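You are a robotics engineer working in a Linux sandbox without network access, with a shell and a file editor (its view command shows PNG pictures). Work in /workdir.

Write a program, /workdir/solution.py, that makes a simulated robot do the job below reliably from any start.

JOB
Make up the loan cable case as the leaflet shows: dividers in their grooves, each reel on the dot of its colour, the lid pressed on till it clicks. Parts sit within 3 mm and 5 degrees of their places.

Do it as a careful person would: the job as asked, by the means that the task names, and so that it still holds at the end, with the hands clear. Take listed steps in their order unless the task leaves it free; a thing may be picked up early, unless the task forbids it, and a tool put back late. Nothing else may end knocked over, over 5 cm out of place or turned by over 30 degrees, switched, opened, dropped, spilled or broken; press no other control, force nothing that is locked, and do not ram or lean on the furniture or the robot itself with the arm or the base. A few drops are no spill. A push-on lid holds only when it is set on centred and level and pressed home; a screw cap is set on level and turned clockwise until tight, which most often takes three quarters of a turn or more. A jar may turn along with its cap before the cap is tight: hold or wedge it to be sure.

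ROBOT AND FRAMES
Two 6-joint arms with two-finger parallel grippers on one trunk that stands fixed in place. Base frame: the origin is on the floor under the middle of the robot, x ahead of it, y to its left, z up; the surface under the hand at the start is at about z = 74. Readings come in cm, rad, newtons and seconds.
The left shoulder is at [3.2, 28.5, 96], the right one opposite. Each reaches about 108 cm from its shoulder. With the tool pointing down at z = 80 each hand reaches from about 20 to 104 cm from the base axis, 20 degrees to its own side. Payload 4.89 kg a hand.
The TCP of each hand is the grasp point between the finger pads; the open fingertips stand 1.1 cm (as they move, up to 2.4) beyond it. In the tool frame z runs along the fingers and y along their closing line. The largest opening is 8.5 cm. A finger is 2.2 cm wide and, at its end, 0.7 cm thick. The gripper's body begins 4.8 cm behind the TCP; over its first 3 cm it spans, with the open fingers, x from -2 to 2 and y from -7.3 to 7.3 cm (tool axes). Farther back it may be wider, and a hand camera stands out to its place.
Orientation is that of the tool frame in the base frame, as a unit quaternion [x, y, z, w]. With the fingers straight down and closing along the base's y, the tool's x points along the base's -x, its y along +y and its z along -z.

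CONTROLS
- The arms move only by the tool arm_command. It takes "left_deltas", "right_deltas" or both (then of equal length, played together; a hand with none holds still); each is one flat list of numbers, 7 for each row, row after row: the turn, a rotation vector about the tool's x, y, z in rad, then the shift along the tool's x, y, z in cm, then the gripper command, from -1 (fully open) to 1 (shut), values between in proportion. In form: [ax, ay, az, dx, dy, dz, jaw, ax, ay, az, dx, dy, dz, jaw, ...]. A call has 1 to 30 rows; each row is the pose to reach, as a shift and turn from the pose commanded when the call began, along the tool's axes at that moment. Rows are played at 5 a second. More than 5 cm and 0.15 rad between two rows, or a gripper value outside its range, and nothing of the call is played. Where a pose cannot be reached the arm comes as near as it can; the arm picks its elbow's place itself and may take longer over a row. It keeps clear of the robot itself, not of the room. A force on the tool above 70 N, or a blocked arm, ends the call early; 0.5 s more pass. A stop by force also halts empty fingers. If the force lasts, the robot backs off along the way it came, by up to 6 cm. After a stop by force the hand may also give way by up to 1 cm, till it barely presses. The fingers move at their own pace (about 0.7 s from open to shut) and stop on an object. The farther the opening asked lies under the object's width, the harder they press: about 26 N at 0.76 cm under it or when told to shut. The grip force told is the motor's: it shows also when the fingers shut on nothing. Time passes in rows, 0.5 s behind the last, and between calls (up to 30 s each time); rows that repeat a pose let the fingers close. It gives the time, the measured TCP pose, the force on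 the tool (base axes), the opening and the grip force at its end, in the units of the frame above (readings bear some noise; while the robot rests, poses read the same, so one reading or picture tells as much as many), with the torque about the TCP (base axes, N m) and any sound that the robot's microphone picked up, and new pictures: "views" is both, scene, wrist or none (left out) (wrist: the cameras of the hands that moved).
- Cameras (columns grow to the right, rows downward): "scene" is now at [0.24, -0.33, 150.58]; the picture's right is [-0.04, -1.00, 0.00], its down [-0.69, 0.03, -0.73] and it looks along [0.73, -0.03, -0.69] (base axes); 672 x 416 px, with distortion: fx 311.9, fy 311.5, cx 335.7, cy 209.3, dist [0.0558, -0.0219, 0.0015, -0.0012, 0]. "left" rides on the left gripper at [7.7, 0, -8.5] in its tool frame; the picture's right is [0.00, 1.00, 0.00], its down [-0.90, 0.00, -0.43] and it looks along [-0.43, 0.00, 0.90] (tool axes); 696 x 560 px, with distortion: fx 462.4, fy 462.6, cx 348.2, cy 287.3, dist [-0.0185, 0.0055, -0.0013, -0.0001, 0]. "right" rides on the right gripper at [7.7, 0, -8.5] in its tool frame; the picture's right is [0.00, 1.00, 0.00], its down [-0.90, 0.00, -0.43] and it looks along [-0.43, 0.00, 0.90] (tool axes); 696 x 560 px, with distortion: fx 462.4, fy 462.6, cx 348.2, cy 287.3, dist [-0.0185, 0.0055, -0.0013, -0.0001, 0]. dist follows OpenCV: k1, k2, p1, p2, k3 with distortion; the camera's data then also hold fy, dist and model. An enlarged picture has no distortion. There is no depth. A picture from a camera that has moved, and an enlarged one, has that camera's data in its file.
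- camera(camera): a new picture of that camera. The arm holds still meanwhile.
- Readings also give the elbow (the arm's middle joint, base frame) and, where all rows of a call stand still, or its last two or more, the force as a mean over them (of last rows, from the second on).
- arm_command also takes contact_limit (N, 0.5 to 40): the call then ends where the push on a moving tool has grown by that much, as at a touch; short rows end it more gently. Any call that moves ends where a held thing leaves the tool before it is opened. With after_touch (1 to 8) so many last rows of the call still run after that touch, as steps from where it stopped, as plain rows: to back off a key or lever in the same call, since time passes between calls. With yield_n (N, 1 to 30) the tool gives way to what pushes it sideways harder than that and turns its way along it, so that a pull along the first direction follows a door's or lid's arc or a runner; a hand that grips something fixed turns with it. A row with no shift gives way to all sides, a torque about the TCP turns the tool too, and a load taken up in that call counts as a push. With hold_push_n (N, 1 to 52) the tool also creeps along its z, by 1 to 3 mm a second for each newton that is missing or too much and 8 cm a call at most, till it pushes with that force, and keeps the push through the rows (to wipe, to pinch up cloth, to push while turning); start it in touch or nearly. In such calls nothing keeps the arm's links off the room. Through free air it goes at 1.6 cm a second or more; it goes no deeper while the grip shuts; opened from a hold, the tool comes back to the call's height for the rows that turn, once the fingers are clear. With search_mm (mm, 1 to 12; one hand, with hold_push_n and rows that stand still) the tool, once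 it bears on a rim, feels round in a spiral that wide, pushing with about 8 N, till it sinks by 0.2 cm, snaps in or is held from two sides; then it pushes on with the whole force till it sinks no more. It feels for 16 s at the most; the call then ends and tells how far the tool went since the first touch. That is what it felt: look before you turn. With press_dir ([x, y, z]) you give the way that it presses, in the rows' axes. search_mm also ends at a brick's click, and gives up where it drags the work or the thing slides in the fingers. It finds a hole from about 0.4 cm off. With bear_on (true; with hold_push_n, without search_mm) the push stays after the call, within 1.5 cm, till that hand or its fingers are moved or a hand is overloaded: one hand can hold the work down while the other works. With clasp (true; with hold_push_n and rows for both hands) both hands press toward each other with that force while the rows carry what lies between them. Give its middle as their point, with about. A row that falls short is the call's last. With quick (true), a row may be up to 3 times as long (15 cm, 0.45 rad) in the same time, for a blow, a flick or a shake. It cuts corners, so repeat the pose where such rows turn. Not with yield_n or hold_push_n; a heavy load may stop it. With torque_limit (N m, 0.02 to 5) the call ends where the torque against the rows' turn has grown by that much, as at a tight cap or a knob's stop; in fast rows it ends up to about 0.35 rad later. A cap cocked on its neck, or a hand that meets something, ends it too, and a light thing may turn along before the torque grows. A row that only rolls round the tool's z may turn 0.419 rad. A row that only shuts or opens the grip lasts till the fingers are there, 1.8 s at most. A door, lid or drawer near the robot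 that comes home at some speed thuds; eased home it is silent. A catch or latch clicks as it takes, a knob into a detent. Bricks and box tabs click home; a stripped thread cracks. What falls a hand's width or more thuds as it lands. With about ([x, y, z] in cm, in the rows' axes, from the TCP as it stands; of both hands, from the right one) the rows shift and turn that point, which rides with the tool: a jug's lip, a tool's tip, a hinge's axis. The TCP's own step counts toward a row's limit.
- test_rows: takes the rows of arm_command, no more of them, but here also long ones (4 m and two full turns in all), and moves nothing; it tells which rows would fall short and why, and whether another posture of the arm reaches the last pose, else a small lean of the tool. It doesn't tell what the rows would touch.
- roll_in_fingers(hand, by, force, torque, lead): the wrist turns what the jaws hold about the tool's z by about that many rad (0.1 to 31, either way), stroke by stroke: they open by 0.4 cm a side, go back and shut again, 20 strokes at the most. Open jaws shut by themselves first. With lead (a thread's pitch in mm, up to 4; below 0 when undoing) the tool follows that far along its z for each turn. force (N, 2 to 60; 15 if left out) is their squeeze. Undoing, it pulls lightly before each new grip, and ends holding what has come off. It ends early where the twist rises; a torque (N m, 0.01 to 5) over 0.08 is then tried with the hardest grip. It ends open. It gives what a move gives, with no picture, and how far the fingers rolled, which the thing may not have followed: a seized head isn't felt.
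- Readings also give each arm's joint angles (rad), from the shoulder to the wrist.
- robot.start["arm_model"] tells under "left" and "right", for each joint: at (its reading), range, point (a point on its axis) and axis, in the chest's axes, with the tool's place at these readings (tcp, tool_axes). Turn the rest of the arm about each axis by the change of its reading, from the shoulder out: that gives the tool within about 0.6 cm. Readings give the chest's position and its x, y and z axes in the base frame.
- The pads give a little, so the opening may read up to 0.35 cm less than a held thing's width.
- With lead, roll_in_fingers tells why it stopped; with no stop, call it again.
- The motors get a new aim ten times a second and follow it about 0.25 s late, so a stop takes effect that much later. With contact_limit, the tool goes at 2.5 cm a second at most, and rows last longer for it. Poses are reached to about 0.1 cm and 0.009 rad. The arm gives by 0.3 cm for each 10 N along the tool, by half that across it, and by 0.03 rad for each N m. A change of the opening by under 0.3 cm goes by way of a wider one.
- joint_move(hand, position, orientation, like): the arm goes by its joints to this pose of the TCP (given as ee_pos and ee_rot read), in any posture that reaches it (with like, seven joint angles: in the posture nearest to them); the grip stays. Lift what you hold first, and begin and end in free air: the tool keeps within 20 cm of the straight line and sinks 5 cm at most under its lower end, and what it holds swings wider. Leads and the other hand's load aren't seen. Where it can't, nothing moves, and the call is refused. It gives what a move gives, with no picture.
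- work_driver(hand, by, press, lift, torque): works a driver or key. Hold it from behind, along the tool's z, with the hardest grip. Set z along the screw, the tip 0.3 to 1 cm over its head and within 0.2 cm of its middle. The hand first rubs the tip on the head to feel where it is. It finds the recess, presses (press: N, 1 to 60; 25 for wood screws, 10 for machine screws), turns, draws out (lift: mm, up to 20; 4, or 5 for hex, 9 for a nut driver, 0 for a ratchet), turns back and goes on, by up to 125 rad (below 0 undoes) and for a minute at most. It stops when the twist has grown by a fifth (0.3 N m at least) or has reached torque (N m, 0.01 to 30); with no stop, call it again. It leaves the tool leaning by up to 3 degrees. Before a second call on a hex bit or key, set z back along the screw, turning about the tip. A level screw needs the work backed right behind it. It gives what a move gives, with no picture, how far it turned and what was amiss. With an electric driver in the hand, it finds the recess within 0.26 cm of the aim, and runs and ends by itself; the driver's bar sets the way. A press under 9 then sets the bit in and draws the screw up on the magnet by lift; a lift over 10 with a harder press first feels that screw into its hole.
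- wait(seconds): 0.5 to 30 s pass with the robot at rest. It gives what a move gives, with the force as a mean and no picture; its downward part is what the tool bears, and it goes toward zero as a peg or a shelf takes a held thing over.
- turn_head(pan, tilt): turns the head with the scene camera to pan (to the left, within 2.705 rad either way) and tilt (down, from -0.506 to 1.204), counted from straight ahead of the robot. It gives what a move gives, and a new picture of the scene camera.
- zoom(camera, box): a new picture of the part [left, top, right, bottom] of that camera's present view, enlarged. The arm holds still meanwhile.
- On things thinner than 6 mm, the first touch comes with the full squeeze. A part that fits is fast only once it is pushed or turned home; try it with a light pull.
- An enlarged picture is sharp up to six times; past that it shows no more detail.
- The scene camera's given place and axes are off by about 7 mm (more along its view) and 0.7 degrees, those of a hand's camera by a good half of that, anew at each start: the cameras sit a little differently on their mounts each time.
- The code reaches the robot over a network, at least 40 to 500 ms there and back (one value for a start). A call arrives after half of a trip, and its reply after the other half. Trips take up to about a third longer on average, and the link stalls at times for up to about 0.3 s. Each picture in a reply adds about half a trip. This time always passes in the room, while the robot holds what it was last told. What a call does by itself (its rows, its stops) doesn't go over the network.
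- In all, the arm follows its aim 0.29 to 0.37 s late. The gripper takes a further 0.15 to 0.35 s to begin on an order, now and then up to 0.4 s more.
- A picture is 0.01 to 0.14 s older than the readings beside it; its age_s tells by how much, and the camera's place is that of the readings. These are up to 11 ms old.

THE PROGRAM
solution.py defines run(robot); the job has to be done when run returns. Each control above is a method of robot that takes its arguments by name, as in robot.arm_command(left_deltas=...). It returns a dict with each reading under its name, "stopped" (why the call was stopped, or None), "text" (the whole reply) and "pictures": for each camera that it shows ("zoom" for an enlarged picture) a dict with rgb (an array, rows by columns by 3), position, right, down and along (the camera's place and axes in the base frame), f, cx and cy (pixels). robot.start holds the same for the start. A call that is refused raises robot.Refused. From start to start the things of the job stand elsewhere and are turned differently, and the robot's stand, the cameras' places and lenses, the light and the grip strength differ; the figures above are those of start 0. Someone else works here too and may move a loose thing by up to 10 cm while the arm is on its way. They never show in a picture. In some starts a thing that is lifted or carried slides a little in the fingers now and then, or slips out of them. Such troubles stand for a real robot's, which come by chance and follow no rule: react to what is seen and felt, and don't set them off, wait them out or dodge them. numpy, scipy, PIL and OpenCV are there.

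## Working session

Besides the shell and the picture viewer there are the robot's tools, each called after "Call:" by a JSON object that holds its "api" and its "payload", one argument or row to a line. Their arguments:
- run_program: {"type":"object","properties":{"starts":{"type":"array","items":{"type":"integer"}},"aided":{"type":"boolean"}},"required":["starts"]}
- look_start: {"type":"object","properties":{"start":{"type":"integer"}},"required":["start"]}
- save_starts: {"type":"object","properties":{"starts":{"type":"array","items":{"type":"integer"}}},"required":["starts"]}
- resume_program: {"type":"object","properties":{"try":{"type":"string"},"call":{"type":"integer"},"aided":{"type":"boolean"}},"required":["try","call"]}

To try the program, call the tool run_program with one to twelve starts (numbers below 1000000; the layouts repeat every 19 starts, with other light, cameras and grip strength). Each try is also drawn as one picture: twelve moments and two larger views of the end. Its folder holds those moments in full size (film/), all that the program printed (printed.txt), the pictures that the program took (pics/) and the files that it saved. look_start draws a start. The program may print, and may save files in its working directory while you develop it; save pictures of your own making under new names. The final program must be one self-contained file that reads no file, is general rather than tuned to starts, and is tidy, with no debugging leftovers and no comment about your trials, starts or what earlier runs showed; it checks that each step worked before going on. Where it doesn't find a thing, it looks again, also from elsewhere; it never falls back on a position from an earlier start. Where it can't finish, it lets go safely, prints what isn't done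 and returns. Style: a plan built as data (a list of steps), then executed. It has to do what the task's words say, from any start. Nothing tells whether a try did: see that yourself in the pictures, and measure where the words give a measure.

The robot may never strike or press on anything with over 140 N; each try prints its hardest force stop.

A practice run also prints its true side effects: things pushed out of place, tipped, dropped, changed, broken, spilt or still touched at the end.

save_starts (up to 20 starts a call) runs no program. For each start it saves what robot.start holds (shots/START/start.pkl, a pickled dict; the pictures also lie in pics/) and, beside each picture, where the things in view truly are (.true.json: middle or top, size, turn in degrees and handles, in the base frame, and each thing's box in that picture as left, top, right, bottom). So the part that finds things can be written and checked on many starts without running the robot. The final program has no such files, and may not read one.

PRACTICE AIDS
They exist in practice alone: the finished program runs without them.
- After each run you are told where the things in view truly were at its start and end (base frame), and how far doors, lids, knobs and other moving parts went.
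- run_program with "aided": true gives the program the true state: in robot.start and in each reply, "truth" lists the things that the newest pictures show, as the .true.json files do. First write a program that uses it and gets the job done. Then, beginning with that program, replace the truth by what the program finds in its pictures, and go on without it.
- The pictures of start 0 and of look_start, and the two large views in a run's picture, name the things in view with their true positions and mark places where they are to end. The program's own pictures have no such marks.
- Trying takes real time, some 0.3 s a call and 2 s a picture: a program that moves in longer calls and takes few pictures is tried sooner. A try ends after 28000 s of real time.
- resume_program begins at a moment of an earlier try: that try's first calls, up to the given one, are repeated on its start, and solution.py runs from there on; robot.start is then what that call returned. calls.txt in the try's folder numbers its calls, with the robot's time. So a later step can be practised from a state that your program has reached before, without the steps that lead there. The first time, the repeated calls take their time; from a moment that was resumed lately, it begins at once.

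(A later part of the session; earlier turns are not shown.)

```bash
cd /workdir/dev; cat b_arm.py; cat z_dev.py; cat tl.py
```

```text
# ---------------------------------------------------------------- arms

FULL_OPENING = 8.5
CAMERA_SLOPE = 25.5
MOUNT = pose((7.69, 0, -8.45)) @ turn(Z, 90) @ turn(X, -CAMERA_SLOPE)
# The leaflet stands at the back of the table; the hands pass this x only to fetch what lies beyond it.
BACK = 100

Posture = namedtuple("Posture", "heading roll wrist knuckle reachable")


class Mishap(Exception):
    """Something did not go as planned; the step may be tried again."""


def hand_turn(yaw, pitch=0):
    """Fingers down, with the camera looking towards `yaw`; a pitch below zero leans the fingers that way."""
    return turn(Z, yaw) @ turn(Y, 180 + pitch)


def yaw_and_lean(tool):
    """Split a tool's orientation into a yaw and a rotation vector that leans it."""
    level = turn(unit(np.cross(tool[:3, 2], -Z)), angle(tool[:3, 2], -Z)) @ tool
    yaw = bearing(-level[:3, 0])
    return yaw, rotvec(inv(hand_turn(yaw)) @ tool)


def withdrawn(tool, distance):
    return tool @ pose((0, 0, -distance))


class Arm:
    """One arm: what it can reach, where it is commanded to be (`aim`) and where it is (`hand`)."""

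    def __init__(self, robot, side):
        self.robot, self.side, self.sign = robot, side, 1 if side == "left" else -1
        self.shoulder = np.array([6, 42 * self.sign, 96])
        self.home = moved(hand_turn(0), (58, 38 * self.sign, 98))
        self.hand, self.load, self.grasp, self.other = Thing("hand", None), None, None, None
        self.mount, self.balance, self.opening = MOUNT, None, FULL_OPENING
        self.read(robot.start)
        self.aim = self.hand.pose

    def read(self, reply):
        side = self.side
        self.width, self.force, self.text = reply[f"{side}_gripper_width"], reply[f"{side}_ft_force"], reply["text"]
        self.hand.shape = hand_shape(round(self.width, 1))
        self.hand.pose = pose(reply[f"{side}_ee_pos"], Rotation.from_quat(reply[f"{side}_ee_rot"]).as_matrix())

    def bodies(self, tool):
        """The hand and its load with the tool at this pose."""
        return [self.hand.at(tool)] + ([self.load.at(tool @ self.load.local)] if self.load else [])

    def extent(self, tools):
        """Lowest z and greatest x of the hand and its load, for each of these tool poses."""
        points = np.vstack([apply(body.pose, body.shape.skin) for body in self.bodies(SAME)]).T
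        return ((tools[..., 2, :3] @ points).min(-1) + tools[..., 2, 3],
                (tools[..., 0, :3] @ points).max(-1) + tools[..., 0, 3])

    def posture(self, tools):
        """How the arm stands with its tool at each of these poses."""
        x, y, z, at = np.moveaxis(np.asarray(tools)[..., :3, :], -1, 0)
        wrist = at - 24.2 * z
        dx, dy, _ = np.moveaxis(wrist - self.shoulder, -1, 0)
        heading = np.arctan2(dy, dx) + self.sign * np.arcsin(13.4 / np.maximum(np.hypot(dx, dy), 14))
        ahead = np.stack([np.cos(heading), np.sin(heading), 0 * heading], -1)
        link = np.cross(z, np.cross(Z, ahead))
        knuckle = wrist - 10 * unit(link)
        out, up = ((knuckle - self.shoulder) * ahead).sum(-1), knuckle[..., 2] - self.shoulder[2]
        roll = np.degrees(np.arctan2((y * link).sum(-1), -(x * link).sum(-1)))
        reachable = ((out > 22) & (np.hypot(out, up) < 80.8) & (abs(roll) < 168) & (norm(link, axis=-1) > 0.45)
                     & (np.minimum(wrist[..., 2], knuckle[..., 2]) > TABLE + 12))
        return Posture(np.degrees(heading), roll, wrist, knuckle, reachable)

    def reaches(self, *tools):
        return self.posture(tools).reachable.all()

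    def apart(self, tool, other_tool, margin):
        """Whether the arms keep clear of each other with their tools at these poses."""
        mine, theirs = self.posture(tool), self.other.posture(other_tool)
        joints = product((mine.wrist, mine.knuckle), (theirs.wrist, theirs.knuckle))
        return (all(norm(a - b) > 17 + margin and (a[1] - b[1]) * self.sign > 0 for a, b in joints)
                and clearance(self.bodies(tool), self.other.bodies(other_tool), margin) >= margin)

    def line(self, start, end, stride):
        """Poses from `start` straight to `end`, turning about the vertical the way that the wrist can."""
        (yaw, lean), (end_yaw, end_lean) = yaw_and_lean(start), yaw_and_lean(end)
        posture = self.posture([start, end])
        sweep = np.diff(posture.heading - posture.roll)[0]
        sweep += wrap(end_yaw - yaw - sweep)
        shift = end[:3, 3] - start[:3, 3]
        count = int(max(norm(shift) / stride, (np.radians(abs(sweep)) + norm(end_lean - lean)) / 0.12)) + 1
        return np.array([moved(hand_turn(yaw + t * sweep) @ nudge(np.r_[0, 0, 0, lean + t * (end_lean - lean)]),
                               start[:3, 3] + t * shift) for t in np.linspace(0, 1, count + 1)])

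    def route(self, goal, floor, margin):
        """A way to the goal that rises till all is above `floor`, crosses and comes down; None if there is none."""
        stride = 2.5 if self.load else 4
        back = max(BACK, *self.extent(np.array([self.aim, goal]))[1]) + 0.5
        inward = unit((self.shoulder - (self.aim[:3, 3] + goal[:3, 3]) / 2) * (1, 1, 0))
        for detour in (0, 7, 14, 24):
            corners = [self.aim, goal]
            if detour:
                turning_place = (self.aim[:3, 3] + goal[:3, 3]) / 2 + detour * inward
                corners[1:1] = [pose(turning_place, corner[:3, :3]) for corner in corners]
            across = np.concatenate([self.line(a, b, stride)[:-1] for a, b in zip(corners, corners[1:])] + [[goal]])
            lowest, farthest = self.extent(across)
            across[:, 2, 3] += np.maximum(floor - lowest, 0)
            posture = self.posture(across)
            if (posture.reachable[1:].all() and abs(np.diff(posture.roll)).max() < 60 and farthest.max() < back
                    and all(self.apart(tool, self.other.aim, margin) for tool in across[1:])):
                rise, descent = self.line(self.aim, across[0], 1.5), self.line(across[-1], goal, 1.5)
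                return np.concatenate([rise[1:], across[1:], descent[1:]])
        return None

    def play(self, path, pressing=False, **limits):
        """Follow these poses. Tells whether a touch ended the move; any other stop is a mishap."""
        for rows in np.array_split(np.array(path), (len(path) + 23) // 24):
            jaw = 1 - 2 * self.opening / FULL_OPENING
            deltas = [float(n) for row in inv(self.aim) @ rows for n in (*rotvec(row), *row[:3, 3], jaw)]
            reply = self.robot.arm_command(**{f"{self.side}_deltas": deltas}, **limits)
            self.read(reply)
            start, self.aim, stop = self.aim, rows[-1], reply["stopped"]
            NOTE("play", self, len(rows), limits, stop)  # DEV
            if stop and "row's line" in stop:
                way = unit(self.aim[:3, 3] - start[:3, 3])
                self.aim = moved(self.aim, way * (way @ (self.hand.pose[:3, 3] - self.aim[:3, 3])))
                return True
            if stop or "out of reach" in self.text or not (pressing or close(self.aim, self.hand.pose, 1.2, 4)):
                self.aim = self.hand.pose
                raise Mishap(f"the {self.side} arm stopped short: {stop or 'it could not follow'}")
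        return False

    def slide(self, goal, stride=1.5):
        self.play(self.line(self.aim, goal, stride)[1:])

    def feel(self, goal, force, stride=0.35):
        """Move straight and slowly, without turning. Tells whether a touch ended the move."""
        return self.play(self.line(self.aim, pose(goal[:3, 3], self.aim[:3, :3]), stride)[1:], contact_limit=force)

    def set_fingers(self, opening):
        self.opening = opening
        self.play([self.aim] * 3)

    def settle_at(self, goal):
        """Bring the tool exactly to a pose. Friction leaves the same error each time it comes from the same side."""
        aim = goal
        for _ in range(4):
            outset = moved(aim, (-0.3, 0.5, 1.2)) @ turn(unit(np.ones(3)), 1.2)
            self.play([*self.line(self.aim, outset, 1)[1:], outset, *self.line(outset, aim, 0.4)[1:], aim, aim])
            error = inv(self.hand.pose) @ goal
            NOTE("settle", error[:3, 3], np.degrees(rotvec(error)))  # DEV
            if close(error, SAME, 0.05, 0.25):
                return
            aim = aim @ nudge(0.9 * np.r_[error[:3, 3], rotvec(error)])


# ---------------------------------------------------------------- grasps

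# All in the part's frame: `tool` is the hand once it has shut, `entry` the hand as it comes in.
# A `flush` grasp needs the fingertips right down on what the part lies on.
Grasp = namedtuple("Grasp", "tool entry width opening cost flush")


def grasp(face, tips, yaw, pitch, width, room, cost, skew=0, flush=False):
    """A grasp from above in the frame `face`, with the fingertips' lowest corners down to the point `tips`."""
    corner = np.clip(pitch / 20, -1, 1) * 0.6
    rise = (1.1 - abs(corner)) * abs(np.sin(np.radians(pitch)))
    anchor = face @ pose(np.add(tips, (0, 0, rise))) @ hand_turn(yaw, pitch)
    back = pose((corner, 0, -tip_length(width)))
    return Grasp(anchor @ back, anchor @ turn(X, skew) @ back, width, min(width + room, FULL_OPENING),
                 cost + abs(pitch) / 8 + abs(skew) / 4, flush)


@cache
def divider_grasps(length):
    found = []
    spots = [x for x in np.arange(-8.8, 9, 1.1) if abs(x) < length / 2 - 0.9]
    for edge, yaw, x in product((0, 180), (0, 180), spots):
        cost, top = abs(x) / 2, DIVIDER_HEIGHT / 2
        leans = [(0, 0), (12, 0), (-12, 0), (24, 0), (-24, 0), (45, 0), (-45, 0), (0, 20), (0, -20)]
        for (pitch, skew), (depth, room, extra) in product(leans, ((1.55, 2.1, 0), (0.9, 1.3, 3))):
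            found.append(grasp(turn(X, edge), (x, 0, top - depth), yaw, pitch, DIVIDER_THICKNESS, room,
                               cost + extra, skew))
        for pitch, skew, depth in ((0, 0, 0.7), (0, 15, 0.7), (0, -15, 0.7), (0, 0, 0), (15, 0, 0), (-15, 0, 0)):
            found.append(grasp(turn(X, edge + 90), (x, 0, -depth - 0.1), yaw, pitch, DIVIDER_HEIGHT, 1.0,
                               cost + 6 - depth, skew, flush=not depth))
    return found


@cache
def reel_grasps():
    found = [grasp(SAME, (0, 0, REEL_BODY + 0.15), yaw, pitch, 2 * HUB_RADIUS, 1.6, 0)
             for yaw, pitch in product(range(0, 360, 10), range(-32, 33, 8))]
    for spin, tumble, depth in product(range(0, 360, 30), range(0, 360, 20), (0.6, 1.4)):
        face = pose((0, 0, REEL_BODY / 2)) @ turn(Z, spin) @ turn(Y, tumble)
        found.append(grasp(face, (0, 0, -depth), 0, 0, 2 * REEL_RADIUS, 1.4, 9 - depth))
    return found


@cache
def lid_grasps():
    return [grasp(SAME, (0, 0, LID_TOP + 0.3), yaw, pitch, width, 1.6, cost)
            for yaws, width, cost in (((90, 270), 2 * HANDLE_HALF[0], 0), ((0, 180), 2 * HANDLE_HALF[1], 4))
            for yaw, pitch in product(yaws, range(-32, 33, 8))]


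# ======================= development harness =======================
import pickle as _pickle, time as _time, traceback as _tb, builtins as _bi
np.set_printoptions(precision=2, suppress=True, linewidth=220)
_out = open('out.txt', 'w')
_S = dict(time=0, truth=[], calls=0, pics=0, dumps=0, job=None, last=None)
def _log(*a): _bi.print('%6.1f' % _S['time'], *a, file=_out, flush=True)
def print(*a):
    _log('>>', *a)
    if not str(a[0]).startswith('Done'): _bi.print('%.0f' % _S['time'], *a)
def _truth(thing):
    key = {'case': 'loan cable case', 'stand': 'divider stand', 'lid': 'clear case lid'}.get(thing.name, thing.name.replace(' reel', ' cable reel').replace('first ', '').replace('second ', ''))
    ts = [t for t in _S['truth'] if t['name'] == key]
    if not ts: return ''
    t = min(ts, key=lambda t: norm(thing.middle - t['centre']))
    yaw = wrap(bearing(thing.pose[:, 0]) - t['yaw'])
    if 'reel' not in key: yaw = wrap(2 * yaw) / 2
    return 'err %s yaw %.1f tilt %.1f/%s' % (thing.middle - t['centre'], yaw, angle(thing.pose[:3, 2], Z), t['tilt'])
def NOTE(tag, *a):
    if tag == 'measure':
        _log('  measure', a[0].name, 'sup %.2f n %d share %.2f bal %.1f' % a[1:], a[0].middle, _truth(a[0]))
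    elif tag == 'play':
        arm = a[0]; e = inv(arm.aim) @ arm.hand.pose; y, l = yaw_and_lean(arm.hand.pose)
        _log('    play', arm.side[0], a[1], a[2] or '', arm.hand.pose[:3, 3], 'yaw %.0f' % y, np.degrees(l[:2]).round(0), 'e', arm.hand.pose[:3, 3] - arm.aim[:3, 3], '%.1f' % gap(e, SAME)[1], 'w', arm.width, 'F', arm.force, (a[3] or '')[:75], [l[:200] for l in arm.text.split('\n') if 'heard' in l or 'reach' in l or 'clear' in l and 'truth' not in l] or '')
    elif tag == 'stage':
        _log('  STAGE', a[0].name, a[1], a[2][:3, 3], np.degrees(rotvec(a[2])))
    else:
        _log(' ', tag, *[x.name if isinstance(x, Thing) else x for x in a])
def _dump(tag, members, views, others):
    if _S['dumps'] >= 12: return
    def th(t): return dict(name=t.name, pose=t.pose if t.known else None, upright=t.upright, pieces=[tuple(p) for p in t.shape.pieces] if t.name == 'hand' else None)
    d = dict(members=[th(t) for t in members], others=[th(t) for t in others], truth=_S['truth'],
             views=[dict(rgb=v.rgb.astype(np.uint8), f=v.focal[0], fy=v.focal[1], cx=v.middle[0], cy=v.middle[1], dist=v.lens, carrier=v.carrier, pose=v.pose, balance=v.balance, hands=[th(h) for h in v.hands]) for v in views])
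    name = 'dump%02d.pkl' % _S['dumps']; _S['dumps'] += 1
    _pickle.dump(d, open(name, 'wb')); _log('  DUMP', name, tag, members[0].name)
_locate, _measure_load, _pick = Scene.locate, Job.measure_load, Job.pick
def _locate2(self, thing, views):
    was = thing.known
    ok = _locate(self, thing, views)
    _log('  LOCATE', thing.name, ok, _truth(thing) if ok else '')
    if not ok and was: _dump('locate', self.group(thing)[0], views, self.group(thing)[1])
    return ok
def _measure_load2(self, arm, views):
    ok = _measure_load(self, arm, views)
    if not ok: _dump('load', self.group(arm.load)[0], views, self.group(arm.load)[1])
    return ok
Scene.locate, Job.measure_load = _locate2, _measure_load2
class _Spy:
    def __init__(self, robot): self._r = robot; self.start = robot.start; self.Refused = robot.Refused
    def __getattr__(self, name):
        def call(**k):
            k = _inject(name, k)
            try: r = getattr(self._r, name)(**k)
            except self.Refused as e: _log('REFUSED', name, e); raise
            _S['calls'] += 1; _S['pics'] += name == 'camera'; _S['time'] = r.get('time', _S['time'])
            if name == 'camera' and 'truth' in r:
                names = {t['name'] for t in r['truth']}
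                _S['truth'] = [t for t in _S['truth'] if t['name'] not in names] + r['truth']
            return r
        return call
def _inject(name, k): return k
_run = run
def run(robot):
    t0 = _time.process_time()
    try: _run(_Spy(robot))
    except Exception: _log(_tb.format_exc()); _bi.print(_tb.format_exc()[-900:])
    _bi.print('END t=%.0f calls=%d pics=%d cpu=%.0f' % (_S['time'], _S['calls'], _S['pics'], _time.process_time() - t0))
# test library for offline work
import sys,pickle,time,json
import numpy as np, cv2
np.set_printoptions(precision=2,suppress=True,linewidth=200)
NOTES=[]
def load(*parts):
    g={'NOTE':lambda *a: NOTES.append(a)}
    for p in parts: exec(compile(open(f'/workdir/dev/{p}.py').read(),f'/workdir/dev/{p}.py','exec'),g)
    return g
def save(n,im): cv2.imwrite('/workdir/pics/'+n+'.png',np.ascontiguousarray(np.clip(im,0,255).astype(np.uint8)[...,::-1]) if im.ndim==3 else im)
def grid(ims,cols):
    ims=list(ims)
    while len(ims)%cols: ims.append(ims[0]*0)
    return np.vstack([np.hstack(ims[i:i+cols]) for i in range(0,len(ims),cols)])
def ortho(view,P,w,h,res):
    u,v=np.meshgrid(np.arange(-w/2,w/2+1e-6,res),np.arange(h/2,-h/2-1e-6,-res))
    pts=np.stack([u,v,0*u],-1).reshape(-1,3)@P[:3,:3].T+P[:3,3]
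    uv=view.project(pts).reshape(u.shape+(2,)).astype(np.float32)
    return cv2.remap(view.rgb,uv[...,0],uv[...,1],cv2.INTER_CUBIC)
def draw(G,view,members,others,scale=2,crop=None,reach=.12):
    im=np.clip(view.rgb*110/view.balance,0,255).astype(np.uint8); im=cv2.resize(im,None,fx=scale,fy=scale,interpolation=cv2.INTER_CUBIC)
    m=G['find_marks'](view,members,others,reach); p=view.project(m.points)
    for a,b,w in zip(p,m.pixels,m.weights):
        ok=w>.5 and np.linalg.norm(a-b)<1.5
        cv2.circle(im,tuple(np.round((a+.5)*scale-.5).astype(int)),1,(0,255,255) if ok else (255,0,255),-1)
    if crop:
        c=(view.project(members[0].middle)*scale).astype(int); im=cv2.getRectSubPix(im,crop,tuple(map(float,c)))
    return im
def fmt(n): return ' '.join('%.2f'%x if isinstance(x,float) else str(x) for x in n)
```

```bash
cd /workdir/dev; cat c_job.py
```

```text
# ---------------------------------------------------------------- parts

# stages: heights above the seat at which a part is checked on its way in, the last being the seat itself
# leeway: how far off, in cm and degrees, it may be at such a check
# wobble: how far, in degrees, it may turn between the pads other than about their closing line
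Kind = namedtuple("Kind", "symmetries stages leeway wobble stands")
DIVIDER_KIND = Kind((SAME, REVERSED), (2.6, 0), (0.2, 2), 0.2, False)
REEL_KIND = Kind((SAME,), (0,), (0.25, 3.5), 5, True)
LID_KIND = Kind((SAME, REVERSED), (0.1,), (0.22, 1.5), 2, True)


class Part(Thing):
    """A thing that has a seat in the case."""

    def __init__(self, name, shape, kind, grasps, seat, at=None):
        super().__init__(name, shape, at)
        self.kind, self.grasps, self.seats = kind, grasps, [seat @ symmetry for symmetry in kind.symmetries]
        # how high above its seat it just clears the rim
        self.rim = CASE_HEIGHT - seat[2, 3] - shape.low[2]


def make_parts(stand):
    level = FLOOR + DIVIDER_HEIGHT / 2
    dividers = [("long divider", LONG_DIVIDER, LONG, pose((0, 0, level)), 4.5),
                ("first short divider", SHORT_DIVIDER, SHORT, moved(turn(Z, 90), (PITCH / 2, 0, level)), 0),
                ("second short divider", SHORT_DIVIDER, SHORT, moved(turn(Z, 90), (-PITCH / 2, 0, level)), -4.5)]
    parts = [Part(name, shape, DIVIDER_KIND, divider_grasps(length), seat, pose((0, slot, 2.5)))
             for name, shape, length, seat, slot in dividers]
    for part in parts:
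        part.host = stand
    parts += [Part(f"{colour} reel", reel_shape(colour), REEL_KIND, reel_grasps(), pose((*cell(colour), FLOOR)))
              for colour in DOTS]
    parts.append(Part("lid", LID, LID_KIND, lid_grasps(), pose((0, 0, LID_SEAT))))
    return {part.name: part for part in parts}


# ---------------------------------------------------------------- seeing

# places on the table that the cameras sweep when a thing is not where it was
SWEEP = [np.array([x, y, TABLE]) for y in (0, 24, -24, 48, -48) for x in (76, 92)]


class Scene:
    """The arms, the things on the table, and the ways of looking at them."""

    def __init__(self, robot):
        self.robot = robot
        self.arms = left, right = Arm(robot, "left"), Arm(robot, "right")
        left.other, right.other = right, left
        self.case, self.stand = Thing("case", CASE, upright=True), Thing("stand", STAND, upright=True)
        self.parts = make_parts(self.stand)

    def known(self, but=()):
        return [thing for thing in (self.case, self.stand, *self.parts.values()) if thing.known and thing not in but]

    def group(self, thing):
        """A thing with those that ride on it, and all the others."""
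        members = [thing] + [part for part in self.parts.values() if part.host is thing]
        return members, self.known(but=members)

    def lying(self, but=()):
        return self.known(but=[*but, *(arm.load for arm in self.arms)])

    def travel(self, arm, goal, opening=None, margin=3):
        floor = 1 + max([TABLE + CASE_HEIGHT] + [thing.heights().max() for thing in self.lying()])
        path = arm.route(goal, floor, margin)
        if path is None and goal is not arm.home and not arm.other.load:
            self.park(arm.other)
            path = arm.route(goal, floor, margin)
        if path is None:
            raise Mishap(f"the {arm.side} arm finds no way")
        arm.opening = arm.opening if opening is None else opening
        arm.play(path)

    def park(self, arm):
        if not close(arm.aim, arm.home, 1, 3):
            self.travel(arm, arm.home, FULL_OPENING, margin=0.5)

    def look(self, *arms):
        """A view from each of these arms' cameras, once the arms have come to rest."""
        reply = self.robot.wait(seconds=0.6)
        for arm in self.arms:
            arm.read(reply)
        hands = [arm.hand.at(arm.hand.pose) for arm in self.arms]
        return [View(self.robot.camera(camera=arm.side)["pictures"][arm.side], arm.hand.pose, arm.mount, hands,
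                     arm.balance) for arm in arms]

    def viewpoints(self, arm, target, headings, slope, distance):
        """Tool poses from which the camera sees the target, the nearest to what is asked first."""
        options = product(headings, (0, 15, -15, 30, -30, 50, -50), (0, 8, 16, 26, -10), (0, 6, 13))
        for heading, swing, tip, extra in sorted(options, key=lambda o: abs(o[1]) / 2 + abs(o[2]) + o[3]):
            tool = hand_turn(heading + swing, CAMERA_SLOPE - slope - tip)
            tool = moved(tool, target - apply(tool @ MOUNT, (distance + extra) * np.array([0, -0.1, 1])))
            lowest, farthest = arm.extent(tool)
            if arm.reaches(tool) and farthest < BACK and lowest > TABLE + 7:
                yield tool

    def free_arm(self, target):
        return min((arm for arm in self.arms if not arm.load), key=lambda arm: norm(arm.shoulder - target))

    def look_at(self, target, distance, directions=((-45, 25), (45, 25)), arm=None):
        """Views of a place out of several directions: swings from the arm's own heading, and slopes."""
        arm, views = arm or self.free_arm(target), []
        if not arm.other.load:
            self.park(arm.other)
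        for swing, slope in directions:
            heading = bearing(target - arm.shoulder) + swing * arm.sign
            for tool in self.viewpoints(arm, target, [heading], slope, distance):
                if arm.apart(tool, arm.other.aim, 4):
                    self.travel(arm, tool, FULL_OPENING)
                    views += self.look(arm)
                    break
        return views

    def locate(self, thing, views):
        """Measure a thing in these views, searching them if it is not where it was. Tells whether it is there."""
        members, others = self.group(thing)
        if not views:
            return False
        if thing.known and measure(members, views, others, twins=thing.host is None and not thing.upright):
            return True
        if thing.host:
            thing.ride(None)
        return search(members, views, others)

    def find(self, thing):
        """Measure a thing from near by. If it is not there, look round that place and then over the whole table."""
        last = thing.middle * (1, 1, 0) + (0, 0, TABLE + 1.5) if thing.known else SWEEP[0]
        wider = [last] * thing.known + sorted(SWEEP, key=lambda place: norm(place - last))
        if thing.known and self.look_closely(thing):
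            return
        for place in wider:
            views = self.look_at(place, 38, ((-55, 25), (0, 30), (55, 25)))
            if thing.host and self.locate(thing.host, views) and self.look_closely(thing):
                return
            if (thing.known or not thing.host) and self.locate(thing, views) and self.look_closely(thing):
                return
        raise Unfinished(f"the {thing.name} is nowhere to be seen")

    def look_closely(self, thing):
        for _ in range(3):
            expected, host = thing.middle, thing.host
            target = expected * (1, 1, 0) + (0, 0, min(expected[2], TABLE + 3))
            views = self.look_at(target, 25 if host else 17 + thing.shape.radius)
            if host:
                self.locate(host, views)
            if not self.locate(thing, views):
                return False
            if norm((thing.middle - expected)[:2]) < 3:
                return True
        return False

    def survey(self):
        """Find the case, calibrate both cameras on it, and take a first look at everything else."""
        for arm in self.arms:
            views = self.calibrate(arm)
            views += self.look_at(np.array([84, 23 * arm.sign, TABLE]), 40, ((-40, 25), (30, 25)), arm)
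            for thing in (self.stand, *self.parts.values()):
                if not thing.known and not thing.host:
                    self.locate(thing, views[-2:])
        if not self.stand.known:
            self.find(self.stand)

    def calibrate(self, arm):
        for place in ([self.case.middle] if self.case.known else []) + SWEEP:
            views = self.look_at(place, 40, ((0, 25),), arm)
            self.case.pose, others = SAME, self.group(self.case)[1]
            guesses = candidates([self.case], views, others, 3000) if views else []
            if guesses:
                self.case.pose = guesses[0]
                choose_twin([self.case], views, others)
                if likeness([self.case], views, others)[0] > 0.6:
                    views = self.look_at(self.case.middle, 28, ((-70, 28), (-10, 48), (30, 20), (85, 28)), arm)
                    mount, support = calibrate(views, MOUNT, self.case, others)
                    NOTE("calibrate", arm.side, support, (inv(MOUNT) @ mount)[:3, 3])  # DEV
                    if support > 0.75 and len(views) > 2:
                        arm.mount, arm.balance = mount, np.median([view.balance for view in views], 0)
                        return views
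        raise Unfinished("the case is nowhere to be seen")


# ---------------------------------------------------------------- handling


class Unfinished(Exception):
    """The job cannot go on."""


class Job(Scene):
    """Taking parts up and fitting them into the case."""

    def goals(self, part):
        return [self.case.pose @ seat for seat in part.seats]

    def seated(self, part):
        return any(close(part.pose, goal, 0.25, 4) for goal in self.goals(part))

    def hand_fits(self, part, tool, opening, margin):
        """Whether an open hand has room at this pose, and on its way there, among all things but the part."""
        hands = [Thing("hand", hand_shape(round(opening, 1)), withdrawn(tool, back)) for back in (0, 1.5)]
        points = apply(tool, hands[0].shape.skin)
        return (points[:, 2].min() > TABLE + margin and points[:, 0].max() < max(BACK, tool[0, 3] + 6)
                and clearance(hands, self.lying(but=[part]), 0.3) > margin)

    def can_take(self, part, grasp):
        tool = part.pose @ grasp.entry
        return self.hand_fits(part, tool, grasp.opening, -0.15 if grasp.flush else 0.08)

    def can_set(self, arm, part, grasp, goal):
        tool = goal @ grasp.tool
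        return (arm.reaches(tool, moved(tool, 6 * Z), withdrawn(tool, 4)) and angle(tool[:3, 2], -Z) < 42
                and self.hand_fits(part, tool, grasp.width + 1.3, 0.15))

    def seat_for(self, arm, part, grasp):
        """The seat that the arm can put the part in with this grasp, if any."""
        options = sorted(part.seats, key=lambda seat: abs(arm.posture(self.case.pose @ seat @ grasp.tool).roll))
        return next((seat for seat in options if self.can_set(arm, part, grasp, self.case.pose @ seat)), None)

    def free_spots(self, arm, part):
        """Places on the table, near the arm, with room for the part."""
        spots = [np.array([x, y * arm.sign, TABLE]) for x, y in product(range(66, 90, 3), range(0, 56, 3))
                 if x - part.shape.radius > 61]
        room = Shape([disc(part.shape.radius + 1, (0, 4), "vague")])
        spots.sort(key=lambda spot: norm(spot - part.middle) + 2 * max(norm(spot - arm.shoulder) - 78, 0))
        return (spot for spot in spots if clearance([Thing("room", room, pose(spot))], self.lying(but=[part])) > 0.5)

    def rest_for(self, arm, part, grasp):
        """A pose on the table from which the part, set down with this grasp, can go on to its seat; if any."""
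        if not part.kind.stands or angle(grasp.tool[:3, 2], -Z) > 42 or grasp.width == 2 * REEL_RADIUS:
            return None
        yaw = bearing(self.case.pose[:3, 0])
        for spot, swing in product(islice(self.free_spots(arm, part), 3), (0, 45, -45, 90, -90, 135, -135, 180)):
            rest = moved(turn(Z, yaw + swing), spot)
            if self.can_set(arm, part, grasp, rest):
                return rest
        return None

    def meeting_for(self, arm, part, held):
        """A grasp for the other hand and a pose of the part at which to pass it over, if there are any."""
        giver = Thing("hand", hand_shape(round(held.width + 1.3, 1)), held.tool)
        useful = [g for g in part.grasps if g.tool[2, 2] < -0.8 and not g.flush and np.allclose(g.tool, g.entry)
                  and g.width != 2 * REEL_RADIUS and angle(g.tool[:3, 2], held.tool[:3, 2]) > 55]
        for taken in sorted(useful, key=lambda g: g.cost):
            takers = [Thing("hand", hand_shape(round(taken.opening, 1)), withdrawn(taken.tool, d)) for d in (0, 4)]
            if clearance(takers, [giver], 2) < 1.2:
                continue
            if not part.kind.stands and self.seat_for(arm.other, part, taken) is None:
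                continue
            across = unit(taken.tool[:3, 2] - held.tool[:3, 2]) * arm.sign
            down = unit(np.cross(across, np.cross(taken.tool[:3, 2] + held.tool[:3, 2] + 1e-3, across)))
            axes = inv(pose(part.shape.middle, np.column_stack([np.cross(down, across), across, -down])))
            for height, lean, swing in product((9, 14, 20), (0, -30, -60, 30, -90), (0, 25, -25)):
                meeting = pose((74, 0, TABLE + height)) @ turn(Z, swing) @ turn(Y, lean) @ axes
                ends = [(arm, meeting @ held.tool), (arm.other, meeting @ taken.tool)]
                if all(a.reaches(tool, withdrawn(tool, 8)) and apply(tool, giver.shape.skin)[:, 2].min() > TABLE + 5.5
                       for a, tool in ends):
                    return taken, meeting
        return None

    def choose_grasp(self, part):
        """The arm and grasp that bring the part to its seat: at once, after a rest, or by way of the other hand."""
        options = []
        for arm in self.arms:
            tools = part.pose @ np.array([grasp.entry for grasp in part.grasps])
            posture = arm.posture(tools)
            usable = (posture.reachable & (tools[:, 2, 2] < -0.55) & arm.posture(withdrawn(tools, 4)).reachable
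                      & arm.posture(moved(tools, 6 * Z)).reachable)
            extra = abs(posture.roll) / 100 + norm(part.middle - arm.shoulder) / 5 + 6 * (tools[:, 2, 2] > -0.75)
            options += [(part.grasps[i].cost + extra[i], arm, part.grasps[i]) for i in np.flatnonzero(usable)]
        options.sort(key=lambda option: option[0])
        for _, arm, grasp in options:
            if self.seat_for(arm, part, grasp) is not None and self.can_take(part, grasp):
                return arm, grasp
        takeable = list(islice(((arm, grasp) for _, arm, grasp in options if self.can_take(part, grasp)), 40))
        for way_on, (arm, grasp) in product((self.rest_for, self.meeting_for), takeable):
            if way_on(arm, part, grasp) is not None:
                return arm, grasp
        raise Mishap(f"there is no way to grasp the {part.name}")

    def grip(self, arm, part, grasp):
        """From a little way off, go in and shut the fingers on the part."""
        tool = part.pose @ grasp.entry
        arm.slide(withdrawn(tool, 2.5))
        if arm.feel(withdrawn(tool, -0.35 * grasp.flush), 3):
            if norm(arm.aim[:3, 3] - tool[:3, 3]) > 0.45:
                arm.slide(withdrawn(arm.aim, 4))
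                raise Mishap(f"the fingers met something on the way to the {part.name}")
            arm.slide(withdrawn(arm.aim, 0.08 if grasp.flush else 0.15))
        arm.set_fingers(0)
        if not -min(0.4, grasp.width / 2) < arm.width - grasp.width < 0.35:
            arm.set_fingers(grasp.opening)
            arm.slide(withdrawn(arm.aim, 4))
            raise Mishap(f"the fingers missed the {part.name}")
        part.host, part.local = arm.hand, inv(grasp.tool)
        arm.load, arm.grasp = part, grasp

    def pick(self, part):
        arm, grasp = self.choose_grasp(part)
        NOTE("pick", part, arm.side, yaw_and_lean(part.pose @ grasp.entry), grasp.tool[:3, 3], grasp[2:])  # DEV
        self.park(arm.other)
        self.travel(arm, withdrawn(part.pose @ grasp.entry, 4.5), grasp.opening)
        members, others = self.group(part)
        if not measure(members, self.look(arm), others, spread(0.3, 2) * (1, 1, 0.1, 0.2, 0.2, 1)):
            raise Mishap(f"the {part.name} is no longer where it was")
        self.grip(arm, part, grasp)
        arm.slide(moved(arm.aim, 4.6 * Z))
        self.measure_load(arm, self.look(arm))
        return arm

    def check_grip(self, arm):
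        if arm.width < arm.grasp.width - min(0.5, arm.grasp.width / 2):
            raise Mishap(f"the {arm.load.name} slipped out")

    def measure_load(self, arm, views):
        """See how the part sits in the fingers now. Tells whether it could be seen."""
        self.check_grip(arm)
        part, wobble = arm.load, np.radians(arm.load.kind.wobble)
        members, others = self.group(part)
        pads = withdrawn(arm.hand.pose, 0.7 - tip_length(arm.width))
        freedom = np.array([0.3, 0.02, 0.3, wobble, 0.1, wobble]) if len(views) > 1 else spread(0.03, 0.5)
        before = part.pose
        for pitch, shift in product((0, 8, -8, 18, -18, 30, -30), (0, 0.7, -0.7)):
            part.pose = pads @ moved(turn(Y, pitch), shift * X) @ inv(pads) @ before
            if measure(members, views, others, freedom, pads):
                arm.grasp = arm.grasp._replace(tool=inv(part.local))
                return True
        part.pose = before
        return False

    def release(self, arm, host=None):
        part = arm.load
        part.ride(host)
        arm.load = None
        arm.set_fingers(min(arm.grasp.width + 1.3, FULL_OPENING))
        arm.slide(withdrawn(arm.aim, 4))

    def post_watcher(self, arm):
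        """Put the other hand's camera where it sees the load from the side."""
        watcher, part = arm.other, arm.load
        own = bearing(part.middle - watcher.shoulder)
        sideways = bearing(arm.aim[:3, 1])
        headings = [h for h in (sideways, sideways + 180) if abs(wrap(h - own)) < 100] + [own] * part.kind.stands
        points = apply(inv(arm.aim) @ part.pose, part.shape.edges[0][::7])
        for tool in self.viewpoints(watcher, part.middle - 1.5 * Z, headings, 52, 32):
            camera = (inv(arm.aim) @ tool @ MOUNT)[:3, 3]
            hidden = (arm.hand.shape.cast(camera, points - camera)[0] < 1).mean()
            if hidden < 0.45 and all(watcher.apart(tool, moved(arm.aim, rise * Z), 4) for rise in (-4, 3)):
                return self.travel(watcher, tool, FULL_OPENING)
        raise Mishap(f"the {part.name} cannot be seen from the side")

    def watch(self, arm):
        """Measure the case and the load with both cameras."""
        views = self.look(arm, arm.other)
        self.check_grip(arm)
        if not self.locate(self.case, views):
            raise Mishap("the case is no longer where it was")
        if not self.measure_load(arm, views):
            raise Mishap(f"the {arm.load.name} cannot be made out in the fingers")

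    def bring_down(self, arm, seat):
        """Lower the load into its seat, checking on the way; when it catches, lift it and line it up again."""
        part = arm.load

        def tool_at(height):
            return moved(self.case.pose @ seat @ inv(part.local), height * Z)

        self.travel(arm, tool_at(part.rim + 1.3))
        self.post_watcher(arm)
        for _ in range(4):
            self.watch(arm)
            if not close(arm.aim, tool_at(part.rim + 1.3), 2.5, 8):
                raise Mishap(f"the case or the {part.name} has shifted")
            arm.settle_at(tool_at(part.rim + 0.45))
            for height in part.kind.stages:
                last = height == part.kind.stages[-1]
                arm.feel(moved(arm.aim, (tool_at(height)[2, 3] - arm.hand.pose[2, 3] - 0.6 * last) * Z), 5)
                self.watch(arm)
                NOTE("stage", part, height, inv(moved(self.case.pose @ seat, height * Z)) @ part.pose)  # DEV
                if not close(part.pose, moved(self.case.pose @ seat, height * Z), *part.kind.leeway):
                    break
            else:
                return
            print(f"The {part.name} caught on its way in; lifting it again.")
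            arm.slide(moved(arm.aim, (tool_at(part.rim + 1.3)[2, 3] - arm.hand.pose[2, 3]) * Z))
        raise Mishap(f"the {part.name} does not go in")

    def press_home(self, arm):
        """Press the lid down step by step till it clicks."""
        start, clicked = arm.aim, False
        while not clicked and arm.force[2] < 40 and start[2, 3] - arm.aim[2, 3] < 3:
            arm.play([moved(arm.aim, -0.25 * Z)] * 2, pressing=True)
            clicked = "snap" in arm.text or "click" in arm.text
        arm.play(arm.line(arm.aim, moved(start, -0.05 * Z), 0.5)[1:])
        if not clicked:
            raise Mishap("the lid does not click")
        self.closed = True

    def put_down(self, arm, rest):
        tool = rest @ inv(arm.load.local)
        self.travel(arm, moved(tool, 4.8 * Z))
        arm.feel(moved(tool, -0.6 * Z), 4)
        self.release(arm)

    def pass_over(self, arm, taken, meeting):
        part, taker = arm.load, arm.other
        self.travel(arm, meeting @ inv(part.local))
        self.travel(taker, withdrawn(meeting @ taken.tool, 8), taken.opening, margin=1)
        if not self.measure_load(arm, self.look(arm, taker)):
            raise Mishap(f"the {part.name} cannot be made out in the fingers")
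        self.grip(taker, part, taken)
        arm.load = None
        arm.set_fingers(min(arm.grasp.width + 1.3, FULL_OPENING))
        arm.slide(withdrawn(arm.aim, 8))
        self.park(arm)

    def carry_on(self, arm):
        """Take the load one stage nearer to its seat."""
        part = arm.load
        seat = self.seat_for(arm, part, arm.grasp)
        if seat is not None:
            self.bring_down(arm, seat)
            if part.kind is LID_KIND:
                self.press_home(arm)
            return self.release(arm, self.case)
        rest = self.rest_for(arm, part, arm.grasp)
        if rest is not None:
            return self.put_down(arm, rest)
        meeting = self.meeting_for(arm, part, arm.grasp)
        if meeting is None:
            raise Unfinished(f"the {part.name} cannot be brought to its seat")
        self.pass_over(arm, *meeting)

    def recover(self):
        """After a mishap, note what has slipped out and draw empty hands up."""
        self.look()
        for arm in self.arms:
            try:
                if arm.load:
                    self.check_grip(arm)
            except Mishap:
                arm.load.ride(None)
                arm.load = None
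                arm.slide(moved(arm.aim, 4 * Z))

    def fit_in(self, name):
        """Bring a part from wherever it is into its seat, and see that it is there."""
        part, mishaps = self.parts[name], 0
        for _ in range(30):
            try:
                holder = next((arm for arm in self.arms if arm.load), None)
                if holder:
                    self.carry_on(holder)
                    continue
                self.find(part)
                if self.seated(part) and (part.kind is not LID_KIND or self.closed):
                    return part.ride(self.case)
                self.pick(part)
            except (Mishap, self.robot.Refused) as mishap:
                print(f"Trying again: {mishap}.")
                mishaps += 1
                if mishaps > 10:
                    break
                self.recover()
        raise Unfinished(f"the {name} could not be fitted")

    def check_contents(self):
        """Look into the case before it is closed, and put right whatever has left its seat."""
        views = self.look_at(self.case.middle, 27)
        self.locate(self.case, views)
        for part in self.parts.values():
            if part.kind is not LID_KIND and not (self.locate(part, views) and self.seated(part)):
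                self.fit_in(part.name)

    def stand_clear(self):
        """Set down whatever is still held and take both hands away."""
        for arm in self.arms:
            if arm.load:
                spot = next(self.free_spots(arm, arm.load))
                self.put_down(arm, pose(spot + (0, 0, arm.load.pose[2, 3] - arm.load.heights().min()),
                                        arm.load.pose[:3, :3]))
        for arm in self.arms:
            self.park(arm)

    closed = False


# ---------------------------------------------------------------- the plan

Step = namedtuple("Step", "words action arguments")

PLAN = [
    Step("find the case and the parts", Job.survey, ()),
    *(Step(f"put the {name} into its grooves", Job.fit_in, (name,))
      for name in ("long divider", "first short divider", "second short divider")),
    *(Step(f"put the {colour} reel on its dot", Job.fit_in, (f"{colour} reel",)) for colour in DOTS),
    Step("check the contents", Job.check_contents, ()),
    Step("press the lid on till it clicks", Job.fit_in, ("lid",)),
]


def run(robot):
    job, remaining = Job(robot), list(PLAN)
    try:
        while remaining:
            remaining[0].action(job, *remaining[0].arguments)
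            print(f"Done: {remaining.pop(0).words}.")
    except (Unfinished, Mishap, robot.Refused) as reason:
        print(f"Stopping: {reason}.")
    job.stand_clear()
    for step in remaining:
        print(f"Not done: {step.words}.")
```

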